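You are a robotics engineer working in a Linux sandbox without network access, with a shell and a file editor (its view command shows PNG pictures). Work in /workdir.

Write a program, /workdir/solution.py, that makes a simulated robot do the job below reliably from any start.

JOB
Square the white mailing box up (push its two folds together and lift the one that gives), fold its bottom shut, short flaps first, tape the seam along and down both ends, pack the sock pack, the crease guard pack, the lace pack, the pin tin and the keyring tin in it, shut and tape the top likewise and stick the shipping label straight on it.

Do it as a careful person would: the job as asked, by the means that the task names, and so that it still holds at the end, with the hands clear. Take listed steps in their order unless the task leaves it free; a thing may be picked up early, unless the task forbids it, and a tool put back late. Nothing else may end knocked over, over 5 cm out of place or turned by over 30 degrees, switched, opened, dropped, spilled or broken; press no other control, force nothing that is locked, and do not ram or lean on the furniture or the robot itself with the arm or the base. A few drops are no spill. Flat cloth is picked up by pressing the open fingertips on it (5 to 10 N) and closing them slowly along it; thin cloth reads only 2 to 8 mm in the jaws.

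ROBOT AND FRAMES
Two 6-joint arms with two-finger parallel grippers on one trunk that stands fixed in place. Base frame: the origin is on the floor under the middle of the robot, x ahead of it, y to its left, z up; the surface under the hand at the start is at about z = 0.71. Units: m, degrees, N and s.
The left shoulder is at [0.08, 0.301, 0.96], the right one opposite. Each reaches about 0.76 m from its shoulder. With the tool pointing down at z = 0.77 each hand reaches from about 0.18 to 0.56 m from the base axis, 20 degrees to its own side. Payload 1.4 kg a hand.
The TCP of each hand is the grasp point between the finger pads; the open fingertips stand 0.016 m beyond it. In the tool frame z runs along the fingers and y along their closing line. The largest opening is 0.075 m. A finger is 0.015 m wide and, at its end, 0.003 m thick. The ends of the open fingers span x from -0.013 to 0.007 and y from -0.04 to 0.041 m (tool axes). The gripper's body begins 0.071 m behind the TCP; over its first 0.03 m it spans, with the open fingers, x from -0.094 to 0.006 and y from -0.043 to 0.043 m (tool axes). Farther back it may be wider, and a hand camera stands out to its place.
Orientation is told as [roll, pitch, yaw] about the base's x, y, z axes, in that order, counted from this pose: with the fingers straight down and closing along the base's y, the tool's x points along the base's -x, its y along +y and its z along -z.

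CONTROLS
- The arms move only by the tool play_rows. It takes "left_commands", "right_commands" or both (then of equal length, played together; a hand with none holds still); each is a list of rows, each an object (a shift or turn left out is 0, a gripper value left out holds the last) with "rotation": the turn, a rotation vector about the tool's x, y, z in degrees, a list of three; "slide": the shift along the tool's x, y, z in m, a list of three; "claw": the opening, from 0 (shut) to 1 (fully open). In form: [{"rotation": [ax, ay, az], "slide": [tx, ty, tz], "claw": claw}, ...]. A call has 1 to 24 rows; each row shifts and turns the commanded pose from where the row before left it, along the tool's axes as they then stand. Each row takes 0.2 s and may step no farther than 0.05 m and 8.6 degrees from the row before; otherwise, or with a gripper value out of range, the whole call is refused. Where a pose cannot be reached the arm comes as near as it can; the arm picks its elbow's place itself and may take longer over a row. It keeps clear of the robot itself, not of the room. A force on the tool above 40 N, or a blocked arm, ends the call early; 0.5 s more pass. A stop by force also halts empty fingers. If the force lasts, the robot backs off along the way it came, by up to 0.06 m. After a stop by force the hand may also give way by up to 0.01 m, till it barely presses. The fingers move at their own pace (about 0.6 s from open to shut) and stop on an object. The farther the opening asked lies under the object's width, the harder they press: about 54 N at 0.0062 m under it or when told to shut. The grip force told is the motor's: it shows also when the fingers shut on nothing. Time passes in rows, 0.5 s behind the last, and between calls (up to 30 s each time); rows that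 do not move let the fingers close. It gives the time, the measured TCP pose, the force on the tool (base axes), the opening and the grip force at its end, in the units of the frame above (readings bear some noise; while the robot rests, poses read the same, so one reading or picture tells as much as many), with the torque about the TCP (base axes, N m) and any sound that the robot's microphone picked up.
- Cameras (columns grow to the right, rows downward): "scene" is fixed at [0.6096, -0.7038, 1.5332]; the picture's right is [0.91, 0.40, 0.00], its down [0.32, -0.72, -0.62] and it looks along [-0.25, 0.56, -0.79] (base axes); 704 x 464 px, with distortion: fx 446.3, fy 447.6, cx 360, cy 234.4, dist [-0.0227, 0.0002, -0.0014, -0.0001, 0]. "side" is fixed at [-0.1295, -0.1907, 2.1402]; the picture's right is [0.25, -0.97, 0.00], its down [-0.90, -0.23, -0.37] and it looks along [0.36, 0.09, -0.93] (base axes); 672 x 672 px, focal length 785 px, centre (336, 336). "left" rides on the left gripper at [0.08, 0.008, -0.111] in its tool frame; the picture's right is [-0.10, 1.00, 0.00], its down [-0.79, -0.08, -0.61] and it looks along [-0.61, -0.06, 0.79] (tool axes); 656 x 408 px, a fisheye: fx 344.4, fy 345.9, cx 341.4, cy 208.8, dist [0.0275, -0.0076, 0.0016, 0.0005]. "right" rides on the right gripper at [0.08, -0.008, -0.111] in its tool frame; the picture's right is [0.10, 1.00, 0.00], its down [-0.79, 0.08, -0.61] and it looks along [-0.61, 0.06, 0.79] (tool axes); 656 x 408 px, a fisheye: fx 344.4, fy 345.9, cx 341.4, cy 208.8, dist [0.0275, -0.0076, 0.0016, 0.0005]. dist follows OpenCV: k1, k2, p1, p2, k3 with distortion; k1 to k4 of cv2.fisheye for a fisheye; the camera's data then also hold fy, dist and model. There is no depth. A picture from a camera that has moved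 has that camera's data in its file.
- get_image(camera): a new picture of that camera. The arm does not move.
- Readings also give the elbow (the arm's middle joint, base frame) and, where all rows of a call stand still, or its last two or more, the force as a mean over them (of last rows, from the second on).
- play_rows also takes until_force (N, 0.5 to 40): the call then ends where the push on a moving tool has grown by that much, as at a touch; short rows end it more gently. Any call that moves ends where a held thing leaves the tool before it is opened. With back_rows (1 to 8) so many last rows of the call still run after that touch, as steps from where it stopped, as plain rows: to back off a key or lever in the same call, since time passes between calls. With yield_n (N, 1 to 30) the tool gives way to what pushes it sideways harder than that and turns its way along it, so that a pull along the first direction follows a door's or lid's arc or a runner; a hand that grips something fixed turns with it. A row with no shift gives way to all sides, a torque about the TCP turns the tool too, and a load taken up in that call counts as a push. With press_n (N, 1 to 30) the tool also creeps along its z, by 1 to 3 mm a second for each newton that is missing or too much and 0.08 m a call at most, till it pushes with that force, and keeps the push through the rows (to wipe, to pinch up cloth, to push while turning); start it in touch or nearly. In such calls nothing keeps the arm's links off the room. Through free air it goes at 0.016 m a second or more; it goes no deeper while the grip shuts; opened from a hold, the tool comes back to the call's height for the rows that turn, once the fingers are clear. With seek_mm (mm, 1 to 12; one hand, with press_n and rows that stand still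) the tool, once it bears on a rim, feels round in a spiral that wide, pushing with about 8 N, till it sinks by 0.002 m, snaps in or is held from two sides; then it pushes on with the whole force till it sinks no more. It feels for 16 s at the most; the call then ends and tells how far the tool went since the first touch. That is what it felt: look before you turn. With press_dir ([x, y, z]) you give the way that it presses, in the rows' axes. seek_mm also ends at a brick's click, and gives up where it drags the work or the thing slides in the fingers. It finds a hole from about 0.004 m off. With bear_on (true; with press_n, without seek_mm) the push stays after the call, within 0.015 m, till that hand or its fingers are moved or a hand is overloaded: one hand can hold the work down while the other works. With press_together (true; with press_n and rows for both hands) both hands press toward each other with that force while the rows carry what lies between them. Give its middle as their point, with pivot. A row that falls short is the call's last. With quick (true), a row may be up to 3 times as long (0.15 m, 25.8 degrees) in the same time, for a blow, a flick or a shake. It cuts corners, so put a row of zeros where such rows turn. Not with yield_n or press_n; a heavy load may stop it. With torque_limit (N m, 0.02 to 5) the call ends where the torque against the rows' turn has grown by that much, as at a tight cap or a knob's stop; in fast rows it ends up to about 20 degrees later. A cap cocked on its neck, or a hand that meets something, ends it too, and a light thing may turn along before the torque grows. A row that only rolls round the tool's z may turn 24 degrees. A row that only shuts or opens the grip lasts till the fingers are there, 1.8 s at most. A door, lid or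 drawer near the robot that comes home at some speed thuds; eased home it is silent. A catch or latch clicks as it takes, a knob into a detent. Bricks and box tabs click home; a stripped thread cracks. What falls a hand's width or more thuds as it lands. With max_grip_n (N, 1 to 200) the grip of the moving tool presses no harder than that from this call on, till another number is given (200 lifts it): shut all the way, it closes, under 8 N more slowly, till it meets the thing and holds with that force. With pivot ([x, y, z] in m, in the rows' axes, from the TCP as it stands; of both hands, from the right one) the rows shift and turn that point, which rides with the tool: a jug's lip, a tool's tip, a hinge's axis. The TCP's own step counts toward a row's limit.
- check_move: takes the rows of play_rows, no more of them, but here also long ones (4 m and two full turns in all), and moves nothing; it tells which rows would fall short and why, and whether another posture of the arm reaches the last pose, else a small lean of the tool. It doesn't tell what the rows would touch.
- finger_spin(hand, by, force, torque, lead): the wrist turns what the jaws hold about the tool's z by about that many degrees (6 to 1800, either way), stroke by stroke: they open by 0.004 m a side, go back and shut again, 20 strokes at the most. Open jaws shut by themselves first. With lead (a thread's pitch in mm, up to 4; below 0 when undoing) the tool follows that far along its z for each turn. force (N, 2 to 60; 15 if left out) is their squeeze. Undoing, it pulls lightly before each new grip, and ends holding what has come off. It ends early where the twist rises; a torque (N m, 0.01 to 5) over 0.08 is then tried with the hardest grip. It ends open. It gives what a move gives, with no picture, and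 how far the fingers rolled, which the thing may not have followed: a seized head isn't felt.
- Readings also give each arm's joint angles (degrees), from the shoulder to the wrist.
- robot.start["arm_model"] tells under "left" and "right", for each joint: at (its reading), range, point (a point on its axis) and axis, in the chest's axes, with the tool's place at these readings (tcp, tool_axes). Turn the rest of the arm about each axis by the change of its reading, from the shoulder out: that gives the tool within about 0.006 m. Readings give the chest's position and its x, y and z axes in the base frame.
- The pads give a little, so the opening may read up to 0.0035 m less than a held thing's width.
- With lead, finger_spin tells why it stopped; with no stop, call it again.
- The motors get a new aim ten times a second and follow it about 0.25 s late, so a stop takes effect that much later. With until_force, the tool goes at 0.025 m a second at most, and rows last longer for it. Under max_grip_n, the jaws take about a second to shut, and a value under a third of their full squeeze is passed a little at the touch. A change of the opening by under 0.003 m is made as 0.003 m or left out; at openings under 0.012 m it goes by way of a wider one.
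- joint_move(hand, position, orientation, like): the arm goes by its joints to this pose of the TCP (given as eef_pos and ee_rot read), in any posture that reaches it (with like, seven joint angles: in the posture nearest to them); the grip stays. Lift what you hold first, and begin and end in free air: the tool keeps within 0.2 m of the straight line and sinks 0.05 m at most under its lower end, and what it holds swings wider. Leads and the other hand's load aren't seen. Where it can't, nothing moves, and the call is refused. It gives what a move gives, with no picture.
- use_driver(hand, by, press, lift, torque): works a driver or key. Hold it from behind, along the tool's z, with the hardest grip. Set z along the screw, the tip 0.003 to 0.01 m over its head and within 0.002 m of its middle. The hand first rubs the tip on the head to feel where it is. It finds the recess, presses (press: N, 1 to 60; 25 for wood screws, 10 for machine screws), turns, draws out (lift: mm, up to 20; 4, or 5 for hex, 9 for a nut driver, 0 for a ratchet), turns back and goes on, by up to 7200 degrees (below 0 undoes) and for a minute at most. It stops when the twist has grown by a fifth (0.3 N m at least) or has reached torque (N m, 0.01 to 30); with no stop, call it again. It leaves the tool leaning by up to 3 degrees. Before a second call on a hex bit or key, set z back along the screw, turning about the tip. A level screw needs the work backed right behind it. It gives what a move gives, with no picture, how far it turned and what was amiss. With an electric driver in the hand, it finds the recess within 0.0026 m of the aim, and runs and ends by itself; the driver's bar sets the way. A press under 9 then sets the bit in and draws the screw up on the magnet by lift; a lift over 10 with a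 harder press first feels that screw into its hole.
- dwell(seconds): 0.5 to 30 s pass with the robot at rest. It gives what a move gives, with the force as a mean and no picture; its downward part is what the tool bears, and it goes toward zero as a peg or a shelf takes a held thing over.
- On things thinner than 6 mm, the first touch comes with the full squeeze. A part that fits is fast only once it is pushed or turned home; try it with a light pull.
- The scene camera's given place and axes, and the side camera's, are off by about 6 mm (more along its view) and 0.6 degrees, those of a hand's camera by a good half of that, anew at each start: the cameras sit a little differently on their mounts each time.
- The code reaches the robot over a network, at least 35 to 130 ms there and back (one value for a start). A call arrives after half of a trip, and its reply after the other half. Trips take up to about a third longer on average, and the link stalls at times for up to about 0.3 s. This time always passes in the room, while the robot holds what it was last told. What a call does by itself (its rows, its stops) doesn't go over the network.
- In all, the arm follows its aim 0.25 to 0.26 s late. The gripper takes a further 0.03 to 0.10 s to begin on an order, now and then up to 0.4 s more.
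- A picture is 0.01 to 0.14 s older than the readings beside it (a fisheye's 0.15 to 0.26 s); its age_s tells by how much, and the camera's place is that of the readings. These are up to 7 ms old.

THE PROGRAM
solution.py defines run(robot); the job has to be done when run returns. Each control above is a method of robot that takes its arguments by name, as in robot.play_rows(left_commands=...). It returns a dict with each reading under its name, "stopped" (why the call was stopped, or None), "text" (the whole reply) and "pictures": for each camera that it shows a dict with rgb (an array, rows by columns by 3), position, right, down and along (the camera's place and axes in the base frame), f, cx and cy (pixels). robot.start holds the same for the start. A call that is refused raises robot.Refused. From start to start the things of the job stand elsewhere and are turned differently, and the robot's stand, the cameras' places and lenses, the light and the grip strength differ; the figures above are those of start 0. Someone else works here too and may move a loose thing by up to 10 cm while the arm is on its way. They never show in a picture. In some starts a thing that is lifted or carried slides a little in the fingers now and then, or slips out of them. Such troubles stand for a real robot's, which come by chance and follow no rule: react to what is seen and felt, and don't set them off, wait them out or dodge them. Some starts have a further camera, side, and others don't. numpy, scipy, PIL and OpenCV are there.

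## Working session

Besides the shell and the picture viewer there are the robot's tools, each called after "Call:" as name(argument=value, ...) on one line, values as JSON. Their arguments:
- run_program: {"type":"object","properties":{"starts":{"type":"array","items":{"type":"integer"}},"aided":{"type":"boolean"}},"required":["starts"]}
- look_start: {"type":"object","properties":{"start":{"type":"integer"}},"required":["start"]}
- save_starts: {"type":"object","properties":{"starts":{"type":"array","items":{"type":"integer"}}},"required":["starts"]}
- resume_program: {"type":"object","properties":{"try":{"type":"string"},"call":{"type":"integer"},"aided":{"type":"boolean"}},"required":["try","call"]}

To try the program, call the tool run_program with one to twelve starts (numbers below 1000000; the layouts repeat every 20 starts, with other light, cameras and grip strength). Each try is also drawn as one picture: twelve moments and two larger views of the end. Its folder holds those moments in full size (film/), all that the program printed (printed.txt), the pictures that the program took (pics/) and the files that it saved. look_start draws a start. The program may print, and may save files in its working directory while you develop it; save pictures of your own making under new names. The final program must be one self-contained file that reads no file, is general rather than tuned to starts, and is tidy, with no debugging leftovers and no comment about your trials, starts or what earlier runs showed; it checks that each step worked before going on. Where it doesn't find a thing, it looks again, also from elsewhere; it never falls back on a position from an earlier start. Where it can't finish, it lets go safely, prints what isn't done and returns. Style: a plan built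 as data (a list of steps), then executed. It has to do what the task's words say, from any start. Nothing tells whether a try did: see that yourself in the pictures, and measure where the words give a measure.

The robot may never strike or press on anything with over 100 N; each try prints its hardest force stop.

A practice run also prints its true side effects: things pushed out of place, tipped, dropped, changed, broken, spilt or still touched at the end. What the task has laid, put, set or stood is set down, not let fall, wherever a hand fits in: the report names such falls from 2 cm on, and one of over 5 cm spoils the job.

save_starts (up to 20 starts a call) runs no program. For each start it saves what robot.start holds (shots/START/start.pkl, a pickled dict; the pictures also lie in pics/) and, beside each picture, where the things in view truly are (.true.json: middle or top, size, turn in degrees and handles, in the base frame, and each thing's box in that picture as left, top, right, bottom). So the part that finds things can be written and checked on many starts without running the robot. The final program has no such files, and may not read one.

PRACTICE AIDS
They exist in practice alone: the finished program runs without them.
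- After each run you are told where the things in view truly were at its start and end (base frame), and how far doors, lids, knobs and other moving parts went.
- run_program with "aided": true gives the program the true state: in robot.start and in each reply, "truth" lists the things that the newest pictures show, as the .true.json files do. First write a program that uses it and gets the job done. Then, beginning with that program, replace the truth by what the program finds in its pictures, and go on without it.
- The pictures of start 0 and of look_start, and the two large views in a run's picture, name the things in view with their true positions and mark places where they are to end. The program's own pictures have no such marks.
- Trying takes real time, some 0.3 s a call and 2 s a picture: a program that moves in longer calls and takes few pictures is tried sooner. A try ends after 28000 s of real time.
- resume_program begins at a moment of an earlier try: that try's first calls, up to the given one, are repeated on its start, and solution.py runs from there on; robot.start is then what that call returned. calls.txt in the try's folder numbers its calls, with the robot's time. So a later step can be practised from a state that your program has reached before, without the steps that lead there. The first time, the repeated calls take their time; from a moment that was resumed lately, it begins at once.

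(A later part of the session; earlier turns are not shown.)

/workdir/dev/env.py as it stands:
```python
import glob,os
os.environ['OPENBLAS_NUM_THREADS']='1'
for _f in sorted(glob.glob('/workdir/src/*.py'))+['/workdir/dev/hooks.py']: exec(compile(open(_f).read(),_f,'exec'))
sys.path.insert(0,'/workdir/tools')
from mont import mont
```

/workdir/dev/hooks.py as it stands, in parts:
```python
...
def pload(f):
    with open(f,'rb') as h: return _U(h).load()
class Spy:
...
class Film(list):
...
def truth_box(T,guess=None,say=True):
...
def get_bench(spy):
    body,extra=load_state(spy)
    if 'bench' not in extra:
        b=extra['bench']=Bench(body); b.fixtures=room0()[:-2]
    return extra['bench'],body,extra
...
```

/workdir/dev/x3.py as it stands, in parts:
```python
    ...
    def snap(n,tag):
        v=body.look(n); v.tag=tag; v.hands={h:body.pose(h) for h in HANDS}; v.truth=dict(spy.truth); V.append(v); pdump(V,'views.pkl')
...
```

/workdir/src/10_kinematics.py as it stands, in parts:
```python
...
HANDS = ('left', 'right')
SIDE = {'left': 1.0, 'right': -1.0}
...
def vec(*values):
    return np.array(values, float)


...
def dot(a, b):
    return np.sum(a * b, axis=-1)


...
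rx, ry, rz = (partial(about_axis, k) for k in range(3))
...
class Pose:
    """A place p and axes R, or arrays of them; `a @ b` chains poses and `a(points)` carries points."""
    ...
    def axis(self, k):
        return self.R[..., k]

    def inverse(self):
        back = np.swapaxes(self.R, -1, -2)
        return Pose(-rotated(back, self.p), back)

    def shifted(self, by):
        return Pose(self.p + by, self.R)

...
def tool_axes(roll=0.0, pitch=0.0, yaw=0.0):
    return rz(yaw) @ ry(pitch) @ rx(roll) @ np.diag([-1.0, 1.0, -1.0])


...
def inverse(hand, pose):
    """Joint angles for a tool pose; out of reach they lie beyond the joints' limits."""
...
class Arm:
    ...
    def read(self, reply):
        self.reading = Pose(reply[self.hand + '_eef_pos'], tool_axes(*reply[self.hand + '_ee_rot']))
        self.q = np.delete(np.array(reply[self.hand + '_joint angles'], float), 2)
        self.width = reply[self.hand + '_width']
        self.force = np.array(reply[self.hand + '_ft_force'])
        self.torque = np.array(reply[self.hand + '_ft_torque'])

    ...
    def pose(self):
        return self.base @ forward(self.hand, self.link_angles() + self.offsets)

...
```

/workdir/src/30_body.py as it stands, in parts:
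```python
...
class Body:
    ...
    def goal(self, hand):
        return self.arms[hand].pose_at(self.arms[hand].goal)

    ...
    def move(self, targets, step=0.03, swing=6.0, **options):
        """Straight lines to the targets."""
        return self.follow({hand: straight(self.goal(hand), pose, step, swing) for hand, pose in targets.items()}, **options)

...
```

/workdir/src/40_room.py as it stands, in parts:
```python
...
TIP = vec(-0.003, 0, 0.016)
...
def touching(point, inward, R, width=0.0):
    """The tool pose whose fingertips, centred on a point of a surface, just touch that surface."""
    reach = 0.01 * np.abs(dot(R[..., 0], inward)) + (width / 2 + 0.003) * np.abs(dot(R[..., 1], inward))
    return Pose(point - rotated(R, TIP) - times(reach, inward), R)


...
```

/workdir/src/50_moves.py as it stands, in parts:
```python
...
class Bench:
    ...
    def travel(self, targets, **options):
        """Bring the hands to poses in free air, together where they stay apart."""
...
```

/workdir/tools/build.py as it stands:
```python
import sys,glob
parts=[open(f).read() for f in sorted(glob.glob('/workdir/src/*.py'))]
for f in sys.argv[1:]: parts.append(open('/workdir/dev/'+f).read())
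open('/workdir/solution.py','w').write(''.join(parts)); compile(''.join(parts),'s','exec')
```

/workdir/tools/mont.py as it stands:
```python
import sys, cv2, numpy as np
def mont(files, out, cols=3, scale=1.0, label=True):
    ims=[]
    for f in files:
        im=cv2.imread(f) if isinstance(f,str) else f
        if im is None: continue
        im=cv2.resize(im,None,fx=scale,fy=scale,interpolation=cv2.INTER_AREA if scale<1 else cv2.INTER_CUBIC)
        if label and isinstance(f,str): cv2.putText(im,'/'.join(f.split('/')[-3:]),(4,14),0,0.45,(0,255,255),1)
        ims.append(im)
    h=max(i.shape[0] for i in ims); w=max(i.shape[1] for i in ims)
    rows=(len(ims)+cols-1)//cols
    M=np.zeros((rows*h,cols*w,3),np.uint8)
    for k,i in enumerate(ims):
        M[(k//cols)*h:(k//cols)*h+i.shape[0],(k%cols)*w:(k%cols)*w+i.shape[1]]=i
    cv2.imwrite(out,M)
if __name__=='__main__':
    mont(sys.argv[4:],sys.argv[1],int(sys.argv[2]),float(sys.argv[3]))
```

View /workdir/view/a.png

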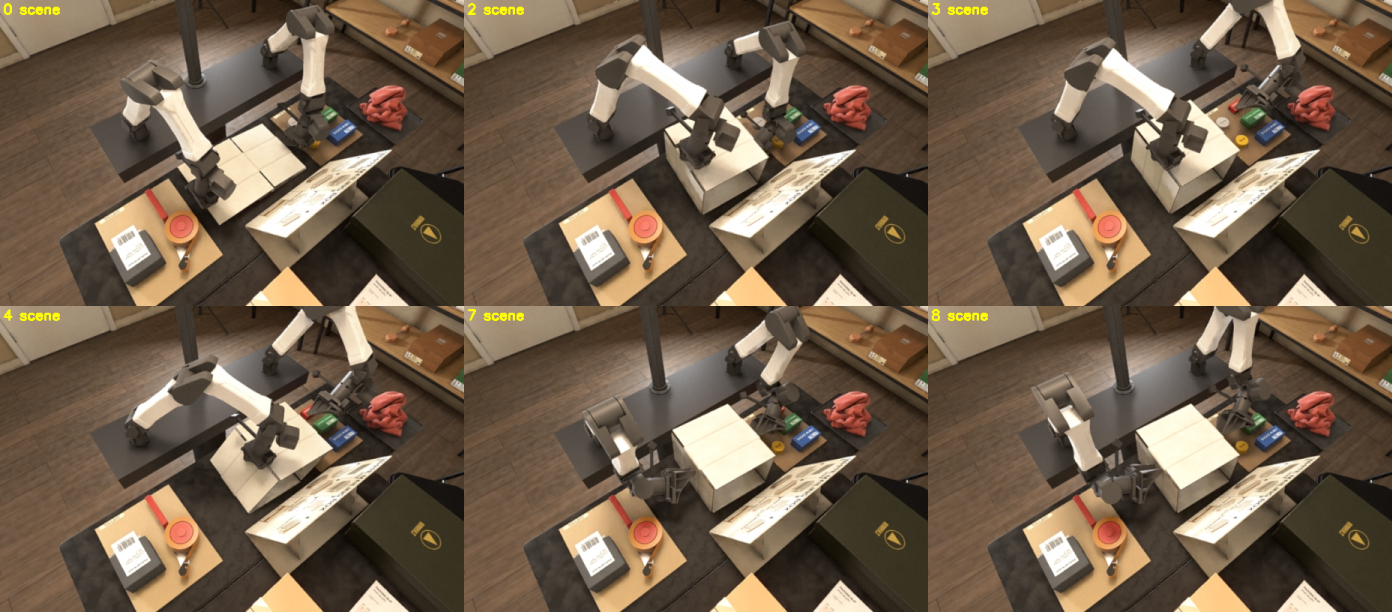

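```bash
cd /workdir; cat > /tmp/q.py <<'EOF'
exec(open('/workdir/dev/env.py').read())
V=pload('/workdir/runs/031_start20/views.pkl')
for v in V[-3:]:
    b=truth_box(v.truth)
    for h in HANDS: print(h,v.hands[h](TIP),b.pose.inverse()(v.hands[h](TIP)),v.hands[h].R[:,2],v.hands[h].R[:,1])
EOF
python3 /tmp/q.py; cat src/60_box.py | sed -n '/^def roll_box/,$p'
```

```text
   box [0.336 0.008 0.798] u [ 0.08  1.   -0.  ] w [ 1.   -0.08 -0.  ] yaw 85.4 corner 86.2 fit mm 0.9/8 B:-0,-0,0,0 T:-0,-0,0,0
left [0.338 0.245 0.864] [ 0.236  0.066 -0.017] [ 0.009 -0.801 -0.599] [ 0.014  0.599 -0.8  ]
right [ 0.327 -0.181  0.918] [-0.189  0.119  0.006] [-0.075 -0.249 -0.966] [-0.029  0.968 -0.247]
   box [0.336 0.006 0.799] u [ 0.09  1.   -0.  ] w [ 1.   -0.09 -0.  ] yaw 84.8 corner 89.4 fit mm 0.7/9 B:-0,-0,0,0 T:-0,-0,0,-0
left [0.358 0.135 0.83 ] [0.13  0.032 0.01 ] [ 0.475 -0.812 -0.339] [-0.531  0.042 -0.846]
right [ 0.34  -0.121  0.829] [-0.127  0.03   0.015] [ 0.381  0.872 -0.307] [ 0.703 -0.057  0.709]
   box [0.336 0.007 0.799] u [ 0.08  1.   -0.  ] w [ 1.   -0.08 -0.  ] yaw 85.5 corner 89.5 fit mm 0.8/9 B:-0,-0,0,0 T:-0,-0,0,-0
left [0.369 0.134 0.861] [0.129 0.062 0.023] [ 0.424 -0.789 -0.446] [-0.676  0.052 -0.735]
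right [ 0.349 -0.119  0.86 ] [-0.125  0.061  0.022] [ 0.297  0.894 -0.335] [ 0.82  -0.059  0.569]
def roll_box(bench, centre):
    """Clamp the box between both hands, roll it forward by a quarter turn and set it down at `centre`."""
    body, start = bench.body, bench.box.pose
    along = start.axis(0) * np.sign(start.axis(0)[1])
    axes = turn(90 * along) @ start.R
    goal = Pose((*centre[:2], resting_height(axes)), axes)
    share = np.r_[0, np.linspace(0, 1, 16), 1]
    heights = start.p[2] + (start.p[2] - TABLE) * (cos(90 * share) - 1) + (goal.p[2] - TABLE) * sin(90 * share) + np.r_[0, np.full(16, 0.006), 0]
    steps = [start.toward(goal, s) for s in share]
    poses = Pose([(*p.p[:2], z) for p, z in zip(steps, heights)], np.array([p.R for p in steps]))
    paths = clamp_paths(bench, poses, share)
    inward = {hand: -SIDE[hand] * along for hand in HANDS}
    bench.travel({hand: paths[hand][0].shifted(-0.025 * inward[hand]) for hand in HANDS}, claw=CLAMP_WIDTH)
    body.settle(HANDS)
    body.move({hand: paths[hand][0] for hand in HANDS}, step=0.008)
    for hand, arm in body.arms.items():
        arm.pushing = [(TIP, CLAMP_FORCE * inward[hand] + 0.55 * Z)]
    body.move({hand: paths[hand][0] for hand in HANDS}, rest=2)
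    yield 'clamped'
    for part in np.array_split(np.arange(1, len(share)), 6):
        body.follow({hand: [paths[hand][k - 1].toward(paths[hand][k], s / 3) for k in part for s in (1, 2, 3)] for hand in HANDS})
        yield 'rolled'
    for arm in body.arms.values():
        arm.pushing = []
    body.move({hand: paths[hand][-1].shifted(-0.025 * inward[hand]) for hand in HANDS}, step=0.006)
    bench.box.pose = goal
    yield 'released'
```

```bash
cd /workdir; cat > dev/x11.py <<'EOF'
def run(robot):
    spy=Spy(robot); bench,body,extra=get_bench(spy); snap=Film(body); L,R=body.arms['left'],body.arms['right']
    G={h:body.goal(h) for h in HANDS}
    def st(tag):
        spy.truth={}; snap('scene'); b=truth_box(spy.truth,say=False)
        rel=[(b.pose.inverse()(body.pose(h)(TIP))*1000).round(0) for h in HANDS]
        print(tag,*rel,b.corner,*['e%s F%s'%(((body.pose(h).p-body.goal(h).p)*1000).round(0),body.arms[h].force) for h in HANDS],b.pose.p)
    st('clamp')
    for d in (0.003,0.006,0.01,0.015,0.02,0.03,0.02,0.01,0,-0.01,0.01,0.03):
        body.move({h:G[h].shifted(d*Z) for h in HANDS},step=0.003); st(d)
    snap('left'); snap('right')
EOF
python3 tools/build.py hooks.py x11.py
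```

```text
(no output)
```

Call:
resume_program(try="031_start20", call=83, aided=true)

```text
start 20: the program ran to its end; ended at 172 s after 27 calls; force stops 1, the hardest at 40 N; side effects: prize carton right is still touched; prize carton left is still touched; picture: runs/032_start20/film.png
truly, at the start (base frame, m): white mailing box middle [0.335, 0.035, 0.712], turned -90.0 degrees; sock pack middle [0.445, 0.37, 0.735], turned -90.0 degrees; white mailing box inside top [0.29, 0.035, 0.798], turned -90.0 degrees; crease guard pack middle [0.35, 0.375, 0.733], turned -90.0 degrees; lace pack middle [0.26, 0.38, 0.729], turned -90.0 degrees; pin tin middle [0.405, 0.25, 0.729], turned -90.0 degrees; keyring tin middle [0.29, 0.255, 0.727], turned -90.0 degrees; shipping label middle [0.37, -0.512, 0.791], turned -90.0 degrees; white mailing box left bottom flap middle [0.245, 0.07, 0.719], turned to 0.0 degrees (shut 90.0, open 0.0); white mailing box front bottom flap middle [0.241, 0.035, 0.712], turned to 0.0 degrees (shut 90.0, open 0.0); white mailing box left wall middle [0.335, 0.07, 0.719], turned to 2.0 degrees (shut 90.0, open 0.0); white mailing box back bottom flap middle [0.241, -0.135, 0.722], turned to 0.0 degrees (shut 90.0, open 0.0); white mailing box back wall middle [0.335, -0.135, 0.722], turned to 178.0 degrees (shut 90.0, open 0.0); white mailing box left top flap middle [0.425, 0.07, 0.719], turned to 0.0 degrees (shut 90.0, open 0.0); white mailing box front top flap middle [0.429, 0.035, 0.712], turned to 0.0 degrees (shut 90.0, open 0.0); white mailing box right bottom flap middle [0.245, -0.17, 0.715], turned to -0.0 degrees (shut 90.0, open 0.0)
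truly, at the end (base frame, m): white mailing box middle [0.332, 0.009, 0.729], turned -93.0 degrees; sock pack middle [0.445, 0.37, 0.735], turned -90.0 degrees; crease guard pack middle [0.35, 0.375, 0.733], turned -90.0 degrees; lace pack middle [0.26, 0.38, 0.729], turned -90.0 degrees; pin tin middle [0.405, 0.25, 0.729], turned -90.0 degrees; keyring tin middle [0.29, 0.255, 0.727], turned -90.0 degrees; shipping label middle [0.37, -0.512, 0.791], turned -90.0 degrees; white mailing box right wall middle [0.325, -0.113, 0.832], turned to 80.4 degrees (shut 90.0, open 0.0); white mailing box left wall middle [0.338, 0.128, 0.799], turned to 80.4 degrees (shut 90.0, open 0.0); white mailing box right top flap middle [0.415, -0.118, 0.832], turned to -0.0 degrees (shut 90.0, open 0.0); white mailing box left top flap middle [0.428, 0.123, 0.799], turned to -0.0 degrees (shut 90.0, open 0.0); white mailing box right bottom flap middle [0.235, -0.108, 0.832], turned to -0.0 degrees (shut 90.0, open 0.0); white mailing box left bottom flap middle [0.249, 0.133, 0.799], turned to -0.0 degrees (shut 90.0, open 0.0); white mailing box back wall middle [0.331, 0.006, 0.902], turned to 99.6 degrees (shut 90.0, open 0.0); white mailing box back top flap middle [0.425, 0.0, 0.902], turned to -0.0 degrees (shut 90.0, open 0.0); white mailing box back bottom flap middle [0.238, 0.011, 0.902], turned to -0.0 degrees (shut 90.0, open 0.0)
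truly, parts that move: white mailing box left bottom flap turns from 90 (shut) to 0 (open) degrees: 0 at the start, 0 to 0 on the way, -0 at the end; white mailing box front bottom flap turns from 90 (shut) to 0 (open) degrees: 0 at the start, 0 to 0 on the way, 0 at the end; white mailing box left wall turns from 90 (shut) to 0 (open) degrees: 2 at the start, 2 to 135 on the way, 80.4 at the end; white mailing box back bottom flap turns from 90 (shut) to 0 (open) degrees: 0 at the start, 0 to 0 on the way, -0 at the end; white mailing box back wall turns from 90 (shut) to 0 (open) degrees: 178 at the start, 45 to 178 on the way, 99.6 at the end; white mailing box left top flap turns from 90 (shut) to 0 (open) degrees: 0 at the start, 0 to 0 on the way, -0 at the end; white mailing box front top flap turns from 90 (shut) to 0 (open) degrees: 0 at the start, 0 to 0.3 on the way, 0.3 at the end; white mailing box right bottom flap turns from 90 (shut) to 0 (open) degrees: -0 at the start, -0 to -0 on the way, -0 at the end
== RESUMED 84
clamp [130.  32.  10.] [-127.   30.   15.] 89.4 e[-6. -2. -0.] F[ 1.6 10.   2.2] e[-4. -1. -2.] F[ 0.  -9.4  1.9] [0.336 0.006 0.799]
0.003 [130.  32.  10.] [-127.   33.   16.] 89.5 e[-6. -2. -2.] F[ 1.8  8.8 -3.7] e[-3. -1. -1.] F[-0.7 -9.1 -4.6] [0.336 0.007 0.799]
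0.006 [129.  37.  12.] [-127.   33.   16.] 90.5 e[-5. -2. -1.] F[ 1.6  9.1 -3.4] e[-4. -1. -1.] F[-0.4 -9.1 -4. ] [0.336 0.007 0.801]
0.01 [128.  42.  12.] [-128.   33.   16.] 91.9 e[-5. -2.  0.] F[ 2.5  9.6 -3.1] e[-3. -1. -1.] F[-0.2 -9.5 -2.5] [0.336 0.007 0.803]
0.015 [126.  47.  12.] [-129.   33.   16.] 93.3 e[-6. -2. -0.] F[ 1.9  8.7 -3.9] e[-3. -1. -1.] F[-0.1 -8.  -4.6] [0.336 0.007 0.806]
0.02 [125.  52.  12.] [-130.   32.   16.] 94.7 e[-6. -2. -0.] F[ 1.5  9.2 -3.6] e[-3. -0. -1.] F[ 0.3 -9.4 -3.7] [0.336 0.007 0.808]
0.03 [120.  63.  13.] [-132.   32.   16.] 98.5 e[-7. -4.  1.] F[ 2.1  7.7 -3.9] e[-1. -0.  2.] F[ 0.6 -8.9 -3.3] [0.336 0.007 0.814]
0.02 [121.  53.  19.] [-133.   32.   15.] 98.3 e[-8. -4.  1.] F[-0.1 11.7  1.9] e[ 1. -1.  3.] F[ -1.5 -10.9   2.5] [0.334 0.008 0.81 ]
0.01 [124.  45.  25.] [-131.   33.   15.] 95.7 e[-1. -3.  2.] F[-1.7 11.1  3.5] e[ 3. -2.  1.] F[ -1.7 -13.2   2.8] [0.335 0.008 0.804]
0 [127.  35.  24.] [-129.   34.   15.] 92.8 e[-2. -3.  2.] F[-1.  13.1  3.6] e[ 2. -2.  1.] F[ -2.3 -12.7   3.7] [0.335 0.007 0.799]
-0.01 [128.  24.  21.] [-128.   34.   15.] 91.9 e[-1. -1.  2.] F[-0.6 13.8  3.8] e[ 2. -1. 11.] F[ -1.4 -14.1   7.1] [0.337 0.008 0.799]
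0.01 [127.  43.  14.] [-128.   34.   15.] 92.4 e[-6. -2.  1.] F[ 1.1 10.6 -4.3] e[-6. -0.  3.] F[ -0.3 -10.6  -3.5] [0.333 0.007 0.805]
0.03 [118.  63.  18.] [-133.   32.   16.] 99.6 e[-7. -4.  1.] F[ 1.3  8.5 -3.4] e[-4.  0.  4.] F[ 0.1 -9.  -2.7] [0.332 0.007 0.815]
```

```bash
cd /workdir; cat > dev/x11.py <<'EOF'
def run(robot):
    spy=Spy(robot); bench,body,extra=get_bench(spy); snap=Film(body); L,R=body.arms['left'],body.arms['right']
    G={h:body.goal(h) for h in HANDS}; B=bench.box.pose; push={h:a.pushing for h,a in body.arms.items()}
    def test(tag,roll=0,lean=0,w=0.05):
        P={}
        for h in HANDS:
            n=-SIDE[h]*B.axis(0); Rn=G[h].R@ry(lean)@rx(roll); pt=G[h](TIP); pt=pt+n*(dot(B.p-pt,n)-0.1235)
            P[h]=touching(pt,n,Rn,w); body.arms[h].pushing=[]
        body.move({h:body.goal(h).shifted(0.01*SIDE[h]*Y) for h in HANDS})
        body.move({h:P[h].shifted(0.01*SIDE[h]*Y) for h in HANDS},claw=w,rest=3); body.move(P,step=0.005)
        for h,a in body.arms.items(): a.pushing=push[h]
        body.move(P,rest=2); z0={h:body.pose(h).p[2] for h in HANDS}
        body.move({h:P[h].shifted(-0.016*Z) for h in HANDS},step=0.003,rest=1)
        print(tag,*['%s slid %4.1f x.n %.2f y.n %.2f |'%(h[0],(z0[h]-body.pose(h).p[2])*1000,*(body.pose(h).R[:,:2].T@(-SIDE[h]*B.axis(0)))) for h in HANDS])
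    for a in ((0,0),(4,0),(-4,0),(8,0),(-8,0),(0,15),(0,-10),(0,0,0.0),(0,15,0.0),(0,0)): test(a,*a)
EOF
python3 tools/build.py hooks.py x11.py
```

```text
(no output)
```

Call:
resume_program(try="031_start20", call=83, aided=true)

```text
start 20: the program crashed; ended at 175 s after 16 calls; force stops 0; side effects: none; picture: runs/033_start20/film.png
truly, at the start (base frame, m): white mailing box middle [0.335, 0.035, 0.712], turned -90.0 degrees; sock pack middle [0.445, 0.37, 0.735], turned -90.0 degrees; white mailing box inside top [0.29, 0.035, 0.798], turned -90.0 degrees; crease guard pack middle [0.35, 0.375, 0.733], turned -90.0 degrees; lace pack middle [0.26, 0.38, 0.729], turned -90.0 degrees; pin tin middle [0.405, 0.25, 0.729], turned -90.0 degrees; keyring tin middle [0.29, 0.255, 0.727], turned -90.0 degrees; shipping label middle [0.37, -0.512, 0.791], turned -90.0 degrees; white mailing box left bottom flap middle [0.245, 0.07, 0.719], turned to 0.0 degrees (shut 90.0, open 0.0); white mailing box front bottom flap middle [0.241, 0.035, 0.712], turned to 0.0 degrees (shut 90.0, open 0.0); white mailing box left wall middle [0.335, 0.07, 0.719], turned to 2.0 degrees (shut 90.0, open 0.0); white mailing box back bottom flap middle [0.241, -0.135, 0.722], turned to 0.0 degrees (shut 90.0, open 0.0); white mailing box back wall middle [0.335, -0.135, 0.722], turned to 178.0 degrees (shut 90.0, open 0.0); white mailing box left top flap middle [0.425, 0.07, 0.719], turned to 0.0 degrees (shut 90.0, open 0.0); white mailing box front top flap middle [0.429, 0.035, 0.712], turned to 0.0 degrees (shut 90.0, open 0.0); white mailing box right bottom flap middle [0.245, -0.17, 0.715], turned to -0.0 degrees (shut 90.0, open 0.0)
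truly, at the end (base frame, m): white mailing box middle [0.35, 0.012, 0.712], turned -97.0 degrees; sock pack middle [0.445, 0.37, 0.735], turned -90.0 degrees; crease guard pack middle [0.35, 0.375, 0.733], turned -90.0 degrees; lace pack middle [0.26, 0.38, 0.729], turned -90.0 degrees; pin tin middle [0.405, 0.25, 0.729], turned -90.0 degrees; keyring tin middle [0.29, 0.255, 0.727], turned -90.0 degrees; shipping label middle [0.37, -0.512, 0.791], turned -90.0 degrees; white mailing box left wall middle [0.364, 0.128, 0.799], turned to 87.0 degrees (shut 90.0, open 0.0); white mailing box right wall middle [0.336, -0.114, 0.798], turned to 87.0 degrees (shut 90.0, open 0.0); white mailing box left bottom flap middle [0.274, 0.139, 0.799], turned to -0.0 degrees (shut 90.0, open 0.0); white mailing box right top flap middle [0.425, -0.124, 0.798], turned to -0.0 degrees (shut 90.0, open 0.0); white mailing box right bottom flap middle [0.246, -0.104, 0.798], turned to -0.0 degrees (shut 90.0, open 0.0); white mailing box left top flap middle [0.453, 0.118, 0.799], turned to -0.0 degrees (shut 90.0, open 0.0); white mailing box back wall middle [0.349, 0.003, 0.885], turned to 93.0 degrees (shut 90.0, open 0.0); white mailing box back bottom flap middle [0.256, 0.014, 0.885], turned to -0.0 degrees (shut 90.0, open 0.0); white mailing box back top flap middle [0.442, -0.008, 0.885], turned to -0.0 degrees (shut 90.0, open 0.0)
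truly, parts that move: white mailing box left bottom flap turns from 90 (shut) to 0 (open) degrees: 0 at the start, 0 to 0 on the way, -0 at the end; white mailing box front bottom flap turns from 90 (shut) to 0 (open) degrees: 0 at the start, 0 to 0 on the way, 0 at the end; white mailing box left wall turns from 90 (shut) to 0 (open) degrees: 2 at the start, 2 to 92.9 on the way, 87 at the end; white mailing box back bottom flap turns from 90 (shut) to 0 (open) degrees: 0 at the start, 0 to 0 on the way, -0 at the end; white mailing box back wall turns from 90 (shut) to 0 (open) degrees: 178 at the start, 87.1 to 178 on the way, 93 at the end; white mailing box left top flap turns from 90 (shut) to 0 (open) degrees: 0 at the start, 0 to 0 on the way, -0 at the end; white mailing box front top flap turns from 90 (shut) to 0 (open) degrees: 0 at the start, 0 to 0 on the way, 0 at the end; white mailing box right bottom flap turns from 90 (shut) to 0 (open) degrees: -0 at the start, -0 to -0 on the way, -0 at the end
== RESUMED 84
(0, 0) l slid 12.9 x.n 0.64 y.n -0.00 | r slid  5.3 x.n 0.40 y.n -0.01 |
(4, 0) l slid  3.0 x.n 0.60 y.n 0.06 | r slid 13.6 x.n 0.43 y.n 0.06 |
(-4, 0) l slid 12.7 x.n 0.64 y.n -0.06 | r slid  3.2 x.n 0.38 y.n -0.06 |
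Traceback (most recent call last):
  File "solution.py", line 1176, in run
    for a in ((0,0),(4,0),(-4,0),(8,0),(-8,0),(0,15),(0,-10),(0,0,0.0),(0,15,0.0),(0,0)): test(a,*a)
                                                                                          ~~~~^^^^^^
  File "solution.py", line 1171, in test
    body.move({h:P[h].shifted(0.01*SIDE[h]*Y) for h in HANDS},claw=w,rest=3); body.move(P,step=0.005)
    ~~~~~~~~~^^^^^^^^^^^^^^^^^^^^^^^^^^^^^^^^^^^^^^^^^^^^^^^^^^^^^^^^^^^^^^^
  File "solution.py", line 605, in move
    return self.follow({hand: straight(self.goal(hand), pose, step, swing) for hand, pose in targets.items()}, **options)
           ~~~~~~~~~~~^^^^^^^^^^^^^^^^^^^^^^^^^^^^^^^^^^^^^^^^^^^^^^^^^^^^^^^^^^^^^^^^^^^^^^^^^^^^^^^^^^^^^^^^^^^^^^^^^^^
  File "solution.py", line 601, in follow
    return self.play({hand: self.joint_path(hand, poses) for hand, poses in paths.items()}, **options)
                            ~~~~~~~~~~~~~~~^^^^^^^^^^^^^
  File "solution.py", line 596, in joint_path
    raise Failed(f'the {hand} hand cannot reach where it has to go')
<run_path>.Failed: the left hand cannot reach where it has to go
```

```bash
cd /workdir; cat > dev/x11.py <<'EOF'
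def run(robot):
    spy=Spy(robot); bench,body,extra=get_bench(spy); snap=Film(body)
    spots={'left':vec(0.335,0.07,0.7205),'right':vec(0.335,-0.16,0.7235)}
    bench.travel({h:Pose(spots[h]+0.08*Z,tool_axes()) for h in HANDS},claw=0.05)
    for w in (0.05,0.0):
      for pitch in (-25,0,15):
        out=[]
        for roll in (-20,-7,0,7,20):
            P={h:touching(spots[h],-Z,tool_axes(roll,pitch),w) for h in HANDS}
            body.move({h:P[h].shifted(0.015*Z) for h in HANDS},claw=w)
            for h,a in body.arms.items(): a.pushing=[(TIP,-8*Z)]
            body.move(P,step=0.005,rest=1); y0={h:body.pose(h)(TIP)[1] for h in HANDS}
            body.move({h:P[h].shifted(-0.02*SIDE[h]*Y) for h in HANDS},step=0.005,rest=1)
            out.append('%3d: %2.0f %2.0f'%(roll,*[-SIDE[h]*(body.pose(h)(TIP)[1]-y0[h])*1000 for h in HANDS]))
            for h,a in body.arms.items(): a.pushing=[]
            body.move({h:P[h].shifted(0.015*Z) for h in HANDS})
        print('w',w,'pitch %3d'%pitch,' | '.join(out))
EOF
python3 tools/build.py hooks.py x11.py
```

```text
(no output)
```

Call:
resume_program(try="031_start20", call=34, aided=true)

```text
start 20: the program ran to its end; ended at 313 s after 201 calls; force stops 0; side effects: none; picture: runs/034_start20/film.png
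truly, at the start (base frame, m): white mailing box middle [0.335, 0.035, 0.712], turned -90.0 degrees; sock pack middle [0.445, 0.37, 0.735], turned -90.0 degrees; white mailing box inside top [0.29, 0.035, 0.798], turned -90.0 degrees; crease guard pack middle [0.35, 0.375, 0.733], turned -90.0 degrees; lace pack middle [0.26, 0.38, 0.729], turned -90.0 degrees; pin tin middle [0.405, 0.25, 0.729], turned -90.0 degrees; keyring tin middle [0.29, 0.255, 0.727], turned -90.0 degrees; shipping label middle [0.37, -0.512, 0.791], turned -90.0 degrees; white mailing box left bottom flap middle [0.245, 0.07, 0.719], turned to 0.0 degrees (shut 90.0, open 0.0); white mailing box front bottom flap middle [0.241, 0.035, 0.712], turned to 0.0 degrees (shut 90.0, open 0.0); white mailing box left wall middle [0.335, 0.07, 0.719], turned to 2.0 degrees (shut 90.0, open 0.0); white mailing box back bottom flap middle [0.241, -0.135, 0.722], turned to 0.0 degrees (shut 90.0, open 0.0); white mailing box back wall middle [0.335, -0.135, 0.722], turned to 178.0 degrees (shut 90.0, open 0.0); white mailing box left top flap middle [0.425, 0.07, 0.719], turned to 0.0 degrees (shut 90.0, open 0.0); white mailing box front top flap middle [0.429, 0.035, 0.712], turned to 0.0 degrees (shut 90.0, open 0.0); white mailing box right bottom flap middle [0.245, -0.17, 0.715], turned to -0.0 degrees (shut 90.0, open 0.0)
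truly, at the end (base frame, m): white mailing box middle [0.312, 0.038, 0.712], turned -85.0 degrees; sock pack middle [0.445, 0.37, 0.735], turned -90.0 degrees; white mailing box inside top [0.268, 0.034, 0.798], turned -85.0 degrees; crease guard pack middle [0.35, 0.375, 0.733], turned -90.0 degrees; lace pack middle [0.26, 0.38, 0.729], turned -90.0 degrees; pin tin middle [0.405, 0.25, 0.729], turned -90.0 degrees; keyring tin middle [0.29, 0.255, 0.727], turned -90.0 degrees; shipping label middle [0.37, -0.512, 0.791], turned -90.0 degrees; white mailing box right wall middle [0.332, -0.166, 0.715], turned to 2.0 degrees (shut 90.0, open 0.0); white mailing box left wall middle [0.309, 0.073, 0.719], turned to 2.0 degrees (shut 90.0, open 0.0); white mailing box back wall middle [0.328, -0.131, 0.722], turned to 178.0 degrees (shut 90.0, open 0.0); white mailing box left top flap middle [0.398, 0.082, 0.719], turned to 0.0 degrees (shut 90.0, open 0.0); white mailing box front top flap middle [0.406, 0.047, 0.712], turned to 0.0 degrees (shut 90.0, open 0.0); white mailing box right bottom flap middle [0.242, -0.174, 0.715], turned to -0.0 degrees (shut 90.0, open 0.0); white mailing box back top flap middle [0.422, -0.122, 0.722], turned to 0.0 degrees (shut 90.0, open 0.0); white mailing box back bottom flap middle [0.235, -0.14, 0.722], turned to 0.0 degrees (shut 90.0, open 0.0)
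truly, parts that move: white mailing box left bottom flap turns from 90 (shut) to 0 (open) degrees: 0 at the start, 0 to 0 on the way, 0 at the end; white mailing box front bottom flap turns from 90 (shut) to 0 (open) degrees: 0 at the start, 0 to 0 on the way, 0 at the end; white mailing box left wall turns from 90 (shut) to 0 (open) degrees: 2 at the start, 2 to 2 on the way, 2 at the end; white mailing box back bottom flap turns from 90 (shut) to 0 (open) degrees: 0 at the start, 0 to 0 on the way, 0 at the end; white mailing box back wall turns from 90 (shut) to 0 (open) degrees: 178 at the start, 178 to 178 on the way, 178 at the end; white mailing box left top flap turns from 90 (shut) to 0 (open) degrees: 0 at the start, 0 to 0 on the way, 0 at the end; white mailing box front top flap turns from 90 (shut) to 0 (open) degrees: 0 at the start, 0 to 0 on the way, 0 at the end; white mailing box right bottom flap turns from 90 (shut) to 0 (open) degrees: -0 at the start, -0 to -0 on the way, -0 at the end
0: -0  0
w 0.05 pitch   0 -20:  3  3 |  -7:  2  2 |   0:  2  2 |   7:  2  2 |  20:  2  2
w 0.05 pitch  15 -20:  3  5 |  -7:  2  2 |   0:  2  3 |   7:  2  2 |  20:  2  2
  !! 137 194.8 play_rows {'left hand out of reach, approached as far as the arm can': "row 2 (row 2: the arm would meet the robot's body; short by 0.005 m and 1.0 degrees)"} None
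  !! 142 199.7 play_rows {'left hand out of reach, approached as far as the arm can': "row 1 (row 1: the arm would meet the robot's body; short by 0.007 m and 2.0 degrees)"} None
  !! 149 207.4 play_rows {'left hand out of reach, approached as far as the arm can': "row 4 (row 4: the arm would meet the robot's body; short by 0.004 m and 1.0 degrees)", 'right hand out of reach, approached as far as the arm can': "row 4 (row 4: the arm would meet the robot's body; short by 0.005 m and 1.0 degrees)"} None
  !! 154 212.2 play_rows {'left hand out of reach, approached as far as the arm can': "row 1 (row 1: the arm would meet the robot's body; short by 0.004 m and 1.0 degrees)", 'right hand out of reach, approached as far as the arm can': "row 1 (row 1: the arm would meet the robot's body; short by 0.006 m and 1.0 degrees)"} None
  !! 161 219.1 play_rows {'right hand out of reach, approached as far as the arm can': "row 1 (row 1: the arm would meet the robot's body; short by 0.004 m and 1.0 degrees)"} None
  !! 166 223.8 play_rows {'right hand out of reach, approached as far as the arm can': "row 1 (row 1: the arm would meet the robot's body; short by 0.011 m and 2.0 degrees)"} None
  !! 173 230.8 play_rows {'right hand out of reach, approached as far as the arm can': "row 1 (row 1: the arm would meet the robot's body; short by 0.006 m and 1.0 degrees)"} None
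  !! 178 235.5 play_rows {'right hand out of reach, approached as far as the arm can': "row 1 (row 1: the arm would meet the robot's body; short by 0.009 m and 2.0 degrees)"} None
  !! 185 243.2 play_rows {'right hand out of reach, approached as far as the arm can': "row 4 (row 4: the arm would meet the robot's body; short by 0.004 m and 1.0 degrees)"} None
  !! 190 248.0 play_rows {'right hand out of reach, approached as far as the arm can': "row 1 (row 1: the arm would meet the robot's body; short by 0.004 m and 1.0 degrees)"} None
w 0.0 pitch -25 -20:  1 -1 |  -7: -0  1 |   0: -1  1 |   7: -1  0 |  20: -0  0
w 0.0 pitch   0 -20:  2  4 |  -7:  2  1 |   0:  2  1 |   7:  2  2 |  20:  1  2
w 0.0 pitch  15 -20:  2  3 |  -7:  1  2 |   0:  2  2 |   7:  1  2 |  20:  1  3
```

```bash
cd /workdir; cat > dev/x11.py <<'EOF'
def run(robot):
    spy=Spy(robot); bench,body,extra=get_bench(spy); snap=Film(body)
    spots={'left':vec(0.335,0.07,0.7205),'right':vec(0.335,-0.16,0.7235)}
    bench.travel({h:Pose(spots[h]+0.08*Z,tool_axes()) for h in HANDS},claw=0.0)
    def test(d,R,w,way=Y):
        P={h:touching(spots[h]+d,-Z,R,w) for h in HANDS}
        body.move({h:P[h].shifted(0.015*Z) for h in HANDS},claw=w)
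        for h,a in body.arms.items(): a.pushing=[(TIP,-8*Z)]
        body.move(P,step=0.005,rest=1); y0={h:body.pose(h)(TIP)@way for h in HANDS}
        body.move({h:P[h].shifted(-0.02*SIDE[h]*way) for h in HANDS},step=0.005,rest=1)
        o='%2.0f %2.0f'%tuple(-SIDE[h]*(body.pose(h)(TIP)@way-y0[h])*1000 for h in HANDS)
        for h,a in body.arms.items(): a.pushing=[]
        body.move({h:P[h].shifted(0.015*Z) for h in HANDS}); return o
    for dy in (-0.05,0.05): print('dy',dy,' | '.join(test(vec(dx,dy,0),tool_axes(),0) for dx in (-0.03,0.02,0.035)))
    for w in (0.05,0):
      for lean in (30,42):
        print('w',w,'lean',lean,' | '.join(test(vec(0.01,0,0),tool_axes(lean,0,0)@rz(sp)@rx(t),w) for sp in (-90,90) for t in (-5,5)))
EOF
python3 tools/build.py hooks.py x11.py
```

```text
(no output)
```

Call:
resume_program(try="031_start20", call=34, aided=true)

```text
start 20: the program crashed; ended at 100 s after 25 calls; force stops 0; side effects: none; picture: runs/035_start20/film.png
truly, at the start (base frame, m): white mailing box middle [0.335, 0.035, 0.712], turned -90.0 degrees; sock pack middle [0.445, 0.37, 0.735], turned -90.0 degrees; white mailing box inside top [0.29, 0.035, 0.798], turned -90.0 degrees; crease guard pack middle [0.35, 0.375, 0.733], turned -90.0 degrees; lace pack middle [0.26, 0.38, 0.729], turned -90.0 degrees; pin tin middle [0.405, 0.25, 0.729], turned -90.0 degrees; keyring tin middle [0.29, 0.255, 0.727], turned -90.0 degrees; shipping label middle [0.37, -0.512, 0.791], turned -90.0 degrees; white mailing box left bottom flap middle [0.245, 0.07, 0.719], turned to 0.0 degrees (shut 90.0, open 0.0); white mailing box front bottom flap middle [0.241, 0.035, 0.712], turned to 0.0 degrees (shut 90.0, open 0.0); white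 mailing box left wall middle [0.335, 0.07, 0.719], turned to 2.0 degrees (shut 90.0, open 0.0); white mailing box back bottom flap middle [0.241, -0.135, 0.722], turned to 0.0 degrees (shut 90.0, open 0.0); white mailing box back wall middle [0.335, -0.135, 0.722], turned to 178.0 degrees (shut 90.0, open 0.0); white mailing box left top flap middle [0.425, 0.07, 0.719], turned to 0.0 degrees (shut 90.0, open 0.0); white mailing box front top flap middle [0.429, 0.035, 0.712], turned to 0.0 degrees (shut 90.0, open 0.0); white mailing box right bottom flap middle [0.245, -0.17, 0.715], turned to -0.0 degrees (shut 90.0, open 0.0)
truly, at the end (base frame, m): white mailing box middle [0.335, 0.035, 0.712], turned -90.0 degrees; sock pack middle [0.445, 0.37, 0.735], turned -90.0 degrees; white mailing box inside top [0.29, 0.035, 0.798], turned -90.0 degrees; crease guard pack middle [0.35, 0.375, 0.733], turned -90.0 degrees; lace pack middle [0.26, 0.38, 0.729], turned -90.0 degrees; pin tin middle [0.405, 0.25, 0.729], turned -90.0 degrees; keyring tin middle [0.29, 0.255, 0.727], turned -90.0 degrees; shipping label middle [0.37, -0.512, 0.791], turned -90.0 degrees; white mailing box back wall middle [0.335, -0.135, 0.722], turned to 178.0 degrees (shut 90.0, open 0.0); white mailing box left wall middle [0.335, 0.07, 0.719], turned to 2.0 degrees (shut 90.0, open 0.0); white mailing box back top flap middle [0.428, -0.135, 0.722], turned to 0.0 degrees (shut 90.0, open 0.0); white mailing box right wall middle [0.335, -0.17, 0.715], turned to 2.0 degrees (shut 90.0, open 0.0); white mailing box left top flap middle [0.425, 0.07, 0.719], turned to 0.0 degrees (shut 90.0, open 0.0); white mailing box front top flap middle [0.429, 0.035, 0.712], turned to 0.0 degrees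 (shut 90.0, open 0.0); white mailing box back bottom flap middle [0.241, -0.135, 0.722], turned to 0.0 degrees (shut 90.0, open 0.0); white mailing box left bottom flap middle [0.245, 0.07, 0.719], turned to 0.0 degrees (shut 90.0, open 0.0)
truly, parts that move: white mailing box left bottom flap turns from 90 (shut) to 0 (open) degrees: 0 at the start, 0 to 0 on the way, 0 at the end; white mailing box front bottom flap turns from 90 (shut) to 0 (open) degrees: 0 at the start, 0 to 0 on the way, 0 at the end; white mailing box left wall turns from 90 (shut) to 0 (open) degrees: 2 at the start, 2 to 2 on the way, 2 at the end; white mailing box back bottom flap turns from 90 (shut) to 0 (open) degrees: 0 at the start, 0 to 0 on the way, 0 at the end; white mailing box back wall turns from 90 (shut) to 0 (open) degrees: 178 at the start, 178 to 178 on the way, 178 at the end; white mailing box left top flap turns from 90 (shut) to 0 (open) degrees: 0 at the start, 0 to 0 on the way, 0 at the end; white mailing box front top flap turns from 90 (shut) to 0 (open) degrees: 0 at the start, 0 to 0 on the way, 0 at the end; white mailing box right bottom flap turns from 90 (shut) to 0 (open) degrees: -0 at the start, -0 to -0 on the way, -0 at the end
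== RESUMED 34
dy -0.05  2  1 |  1  2 |  1  2
dy 0.05  1  1 |  1  1 |  2  1
Traceback (most recent call last):
  File "solution.py", line 1178, in run
    print('w',w,'lean',lean,' | '.join(test(vec(0.01,0,0),tool_axes(lean,0,0)@rz(sp)@rx(t),w) for sp in (-90,90) for t in (-5,5)))
                            ~~~~~~~~~~^^^^^^^^^^^^^^^^^^^^^^^^^^^^^^^^^^^^^^^^^^^^^^^^^^^^^^^^^^^^^^^^^^^^^^^^^^^^^^^^^^^^^^^^^^^
  File "solution.py", line 1178, in <genexpr>
    print('w',w,'lean',lean,' | '.join(test(vec(0.01,0,0),tool_axes(lean,0,0)@rz(sp)@rx(t),w) for sp in (-90,90) for t in (-5,5)))
                                       ~~~~^^^^^^^^^^^^^^^^^^^^^^^^^^^^^^^^^^^^^^^^^^^^^^^^^^
  File "solution.py", line 1168, in test
    body.move({h:P[h].shifted(0.015*Z) for h in HANDS},claw=w)
    ~~~~~~~~~^^^^^^^^^^^^^^^^^^^^^^^^^^^^^^^^^^^^^^^^^^^^^^^^^
  File "solution.py", line 605, in move
    return self.follow({hand: straight(self.goal(hand), pose, step, swing) for hand, pose in targets.items()}, **options)
           ~~~~~~~~~~~^^^^^^^^^^^^^^^^^^^^^^^^^^^^^^^^^^^^^^^^^^^^^^^^^^^^^^^^^^^^^^^^^^^^^^^^^^^^^^^^^^^^^^^^^^^^^^^^^^^
  File "solution.py", line 601, in follow
    return self.play({hand: self.joint_path(hand, poses) for hand, poses in paths.items()}, **options)
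                            ~~~~~~~~~~~~~~~^^^^^^^^^^^^^
  File "solution.py", line 596, in joint_path
    raise Failed(f'the {hand} hand cannot reach where it has to go')
<run_path>.Failed: the left hand cannot reach where it has to go
```

```bash
cd /workdir; grep -v '!!' runs/034_start20/printed.txt | cut -c1-150; grep -c '!!' runs/034_start20/printed.txt; head -5 runs/034_start20/printed.txt | cut -c1-250
```

```text
== RESUMED 34
w 0.05 pitch -25 -20:  1  1 |  -7: -1  1 |   0: -0  0 |   7: -0 -0 |  20: -0  0
w 0.05 pitch   0 -20:  3  3 |  -7:  2  2 |   0:  2  2 |   7:  2  2 |  20:  2  2
w 0.05 pitch  15 -20:  3  5 |  -7:  2  2 |   0:  2  3 |   7:  2  2 |  20:  2  2
w 0.0 pitch -25 -20:  1 -1 |  -7: -0  1 |   0: -1  1 |   7: -1  0 |  20: -0  0
w 0.0 pitch   0 -20:  2  4 |  -7:  2  1 |   0:  2  1 |   7:  2  2 |  20:  1  2
w 0.0 pitch  15 -20:  2  3 |  -7:  1  2 |   0:  2  2 |   7:  1  2 |  20:  1  3
20
== RESUMED 34
  !! 37 72.6 play_rows {'left hand out of reach, approached as far as the arm can': "row 5 (row 5: the arm would meet the robot's body; short by 0.006 m and 1.0 degrees)"} None
  !! 42 77.4 play_rows {'left hand out of reach, approached as far as the arm can': "row 1 (row 1: the arm would meet the robot's body; short by 0.004 m and 1.0 degrees)"} None
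  !! 49 85.0 play_rows {'left hand out of reach, approached as far as the arm can': "row 4 (row 4: the arm would meet the robot's body; short by 0.004 m and 1.0 degrees)", 'right hand out of reach, approached as far as the arm can': "row 4 (row 4: th
  !! 54 89.8 play_rows {'right hand out of reach, approached as far as the arm can': "row 1 (row 1: the arm would meet the robot's body; short by 0.003 m and 1.0 degrees)"} None
```

```bash
cd /workdir; cat > dev/x11.py <<'EOF'
def run(robot):
    spy=Spy(robot); bench,body,extra=get_bench(spy); snap=Film(body)
    spots={'left':vec(0.335,0.09,0.7205),'right':vec(0.335,-0.16,0.7235)}
    bench.travel({h:Pose(spots[h]+0.08*Z,tool_axes()) for h in HANDS},claw=0.0)
    def test(dx,Rs,w,way=Y):
        P={h:touching(spots[h]+dx*X,-Z,Rs(SIDE[h]),w) for h in HANDS}
        try: body.move({h:P[h].shifted(0.015*Z) for h in HANDS},claw=w)
        except Failed: return ' -- --'
        for h,a in body.arms.items(): a.pushing=[(TIP,-8*Z)]
        body.move(P,step=0.005,rest=1); y0={h:body.pose(h)(TIP)@way for h in HANDS}
        body.move({h:P[h].shifted(-0.02*SIDE[h]*way) for h in HANDS},step=0.005,rest=1)
        o='%2.0f %2.0f'%tuple(-SIDE[h]*(body.pose(h)(TIP)@way-y0[h])*1000 for h in HANDS)
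        for h,a in body.arms.items(): a.pushing=[]
        body.move({h:P[h].shifted(0.015*Z) for h in HANDS}); return o
    for w in (0.05,0):
      for pitch in (-12,-22,-32,-45,28):
        print('w',w,'pitch %3d'%pitch,' | '.join(test(0.09 if pitch<0 else 0,lambda s:tool_axes(0,pitch,0)@rx(s*t),w) for t in (-8,0,8)))
    print('roll',' | '.join(test(0,lambda s:tool_axes(-s*t,0,0),0) for t in (30,42)))
EOF
python3 tools/build.py hooks.py x11.py
```

```text
(no output)
```

Call:
resume_program(try="031_start20", call=34, aided=true)

```text
start 20: the program ran to its end; ended at 261 s after 129 calls; force stops 0; side effects: none; picture: runs/036_start20/film.png
truly, at the start (base frame, m): white mailing box middle [0.335, 0.035, 0.712], turned -90.0 degrees; sock pack middle [0.445, 0.37, 0.735], turned -90.0 degrees; white mailing box inside top [0.29, 0.035, 0.798], turned -90.0 degrees; crease guard pack middle [0.35, 0.375, 0.733], turned -90.0 degrees; lace pack middle [0.26, 0.38, 0.729], turned -90.0 degrees; pin tin middle [0.405, 0.25, 0.729], turned -90.0 degrees; keyring tin middle [0.29, 0.255, 0.727], turned -90.0 degrees; shipping label middle [0.37, -0.512, 0.791], turned -90.0 degrees; white mailing box left bottom flap middle [0.245, 0.07, 0.719], turned to 0.0 degrees (shut 90.0, open 0.0); white mailing box front bottom flap middle [0.241, 0.035, 0.712], turned to 0.0 degrees (shut 90.0, open 0.0); white mailing box left wall middle [0.335, 0.07, 0.719], turned to 2.0 degrees (shut 90.0, open 0.0); white mailing box back bottom flap middle [0.241, -0.135, 0.722], turned to 0.0 degrees (shut 90.0, open 0.0); white mailing box back wall middle [0.335, -0.135, 0.722], turned to 178.0 degrees (shut 90.0, open 0.0); white mailing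 box left top flap middle [0.425, 0.07, 0.719], turned to 0.0 degrees (shut 90.0, open 0.0); white mailing box front top flap middle [0.429, 0.035, 0.712], turned to 0.0 degrees (shut 90.0, open 0.0); white mailing box right bottom flap middle [0.245, -0.17, 0.715], turned to -0.0 degrees (shut 90.0, open 0.0)
truly, at the end (base frame, m): white mailing box middle [0.339, 0.026, 0.712], turned -79.0 degrees; sock pack middle [0.445, 0.37, 0.735], turned -90.0 degrees; white mailing box inside top [0.295, 0.017, 0.798], turned -79.0 degrees; crease guard pack middle [0.35, 0.375, 0.733], turned -90.0 degrees; lace pack middle [0.26, 0.38, 0.729], turned -90.0 degrees; pin tin middle [0.405, 0.25, 0.729], turned -90.0 degrees; keyring tin middle [0.29, 0.255, 0.727], turned -90.0 degrees; shipping label middle [0.37, -0.512, 0.791], turned -90.0 degrees; white mailing box left wall middle [0.332, 0.06, 0.719], turned to 2.0 degrees (shut 90.0, open 0.0); white mailing box back wall middle [0.372, -0.141, 0.722], turned to 178.0 degrees (shut 90.0, open 0.0); white mailing box right bottom flap middle [0.291, -0.193, 0.715], turned to 0.0 degrees (shut 90.0, open 0.0); white mailing box right wall middle [0.379, -0.176, 0.715], turned to 2.0 degrees (shut 90.0, open 0.0); white mailing box back bottom flap middle [0.28, -0.159, 0.722], turned to 0.0 degrees (shut 90.0, open 0.0); white mailing box left top flap middle [0.42, 0.078, 0.718], turned to 0.2 degrees (shut 90.0, open 0.0); white mailing box left bottom flap middle [0.244, 0.042, 0.719], turned to -0.0 degrees (shut 90.0, open 0.0); white mailing box front top flap middle [0.431, 0.044, 0.712], turned to 0.0 degrees (shut 90.0, open 0.0)
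truly, parts that move: white mailing box left bottom flap turns from 90 (shut) to 0 (open) degrees: 0 at the start, 0 to 0 on the way, -0 at the end; white mailing box front bottom flap turns from 90 (shut) to 0 (open) degrees: 0 at the start, 0 to 0 on the way, 0 at the end; white mailing box left wall turns from 90 (shut) to 0 (open) degrees: 2 at the start, 2 to 2 on the way, 2 at the end; white mailing box back bottom flap turns from 90 (shut) to 0 (open) degrees: 0 at the start, 0 to 0 on the way, 0 at the end; white mailing box back wall turns from 90 (shut) to 0 (open) degrees: 178 at the start, 178 to 178 on the way, 178 at the end; white mailing box left top flap turns from 90 (shut) to 0 (open) degrees: 0 at the start, 0 to 0.4 on the way, 0.2 at the end; white mailing box front top flap turns from 90 (shut) to 0 (open) degrees: 0 at the start, 0 to 0.1 on the way, 0 at the end; white mailing box right bottom flap turns from 90 (shut) to 0 (open) degrees: -0 at the start, -0 to -0 on the way, 0 at the end
== RESUMED 34
w 0.05 pitch -12  2  2 |  2  2 |  3  3
w 0.05 pitch -22  2  3 |  2  2 |  2  2
w 0.05 pitch -32  2  3 |  2  2 |  2  1
w 0.05 pitch -45 20 24 |  2  1 |  3  1
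w 0.05 pitch  28  2  3 |  2  3 |  2  2
w 0 pitch -12  2  2 |  1  1 |  2  2
w 0 pitch -22  2  2 |  2  2 |  2  2
w 0 pitch -32  1  2 |  2  2 |  2  2
w 0 pitch -45 17 15 |  2  1 |  2  1
w 0 pitch  28  2  2 |  2  2 |  2  2
roll  2  2 |  7  9
```

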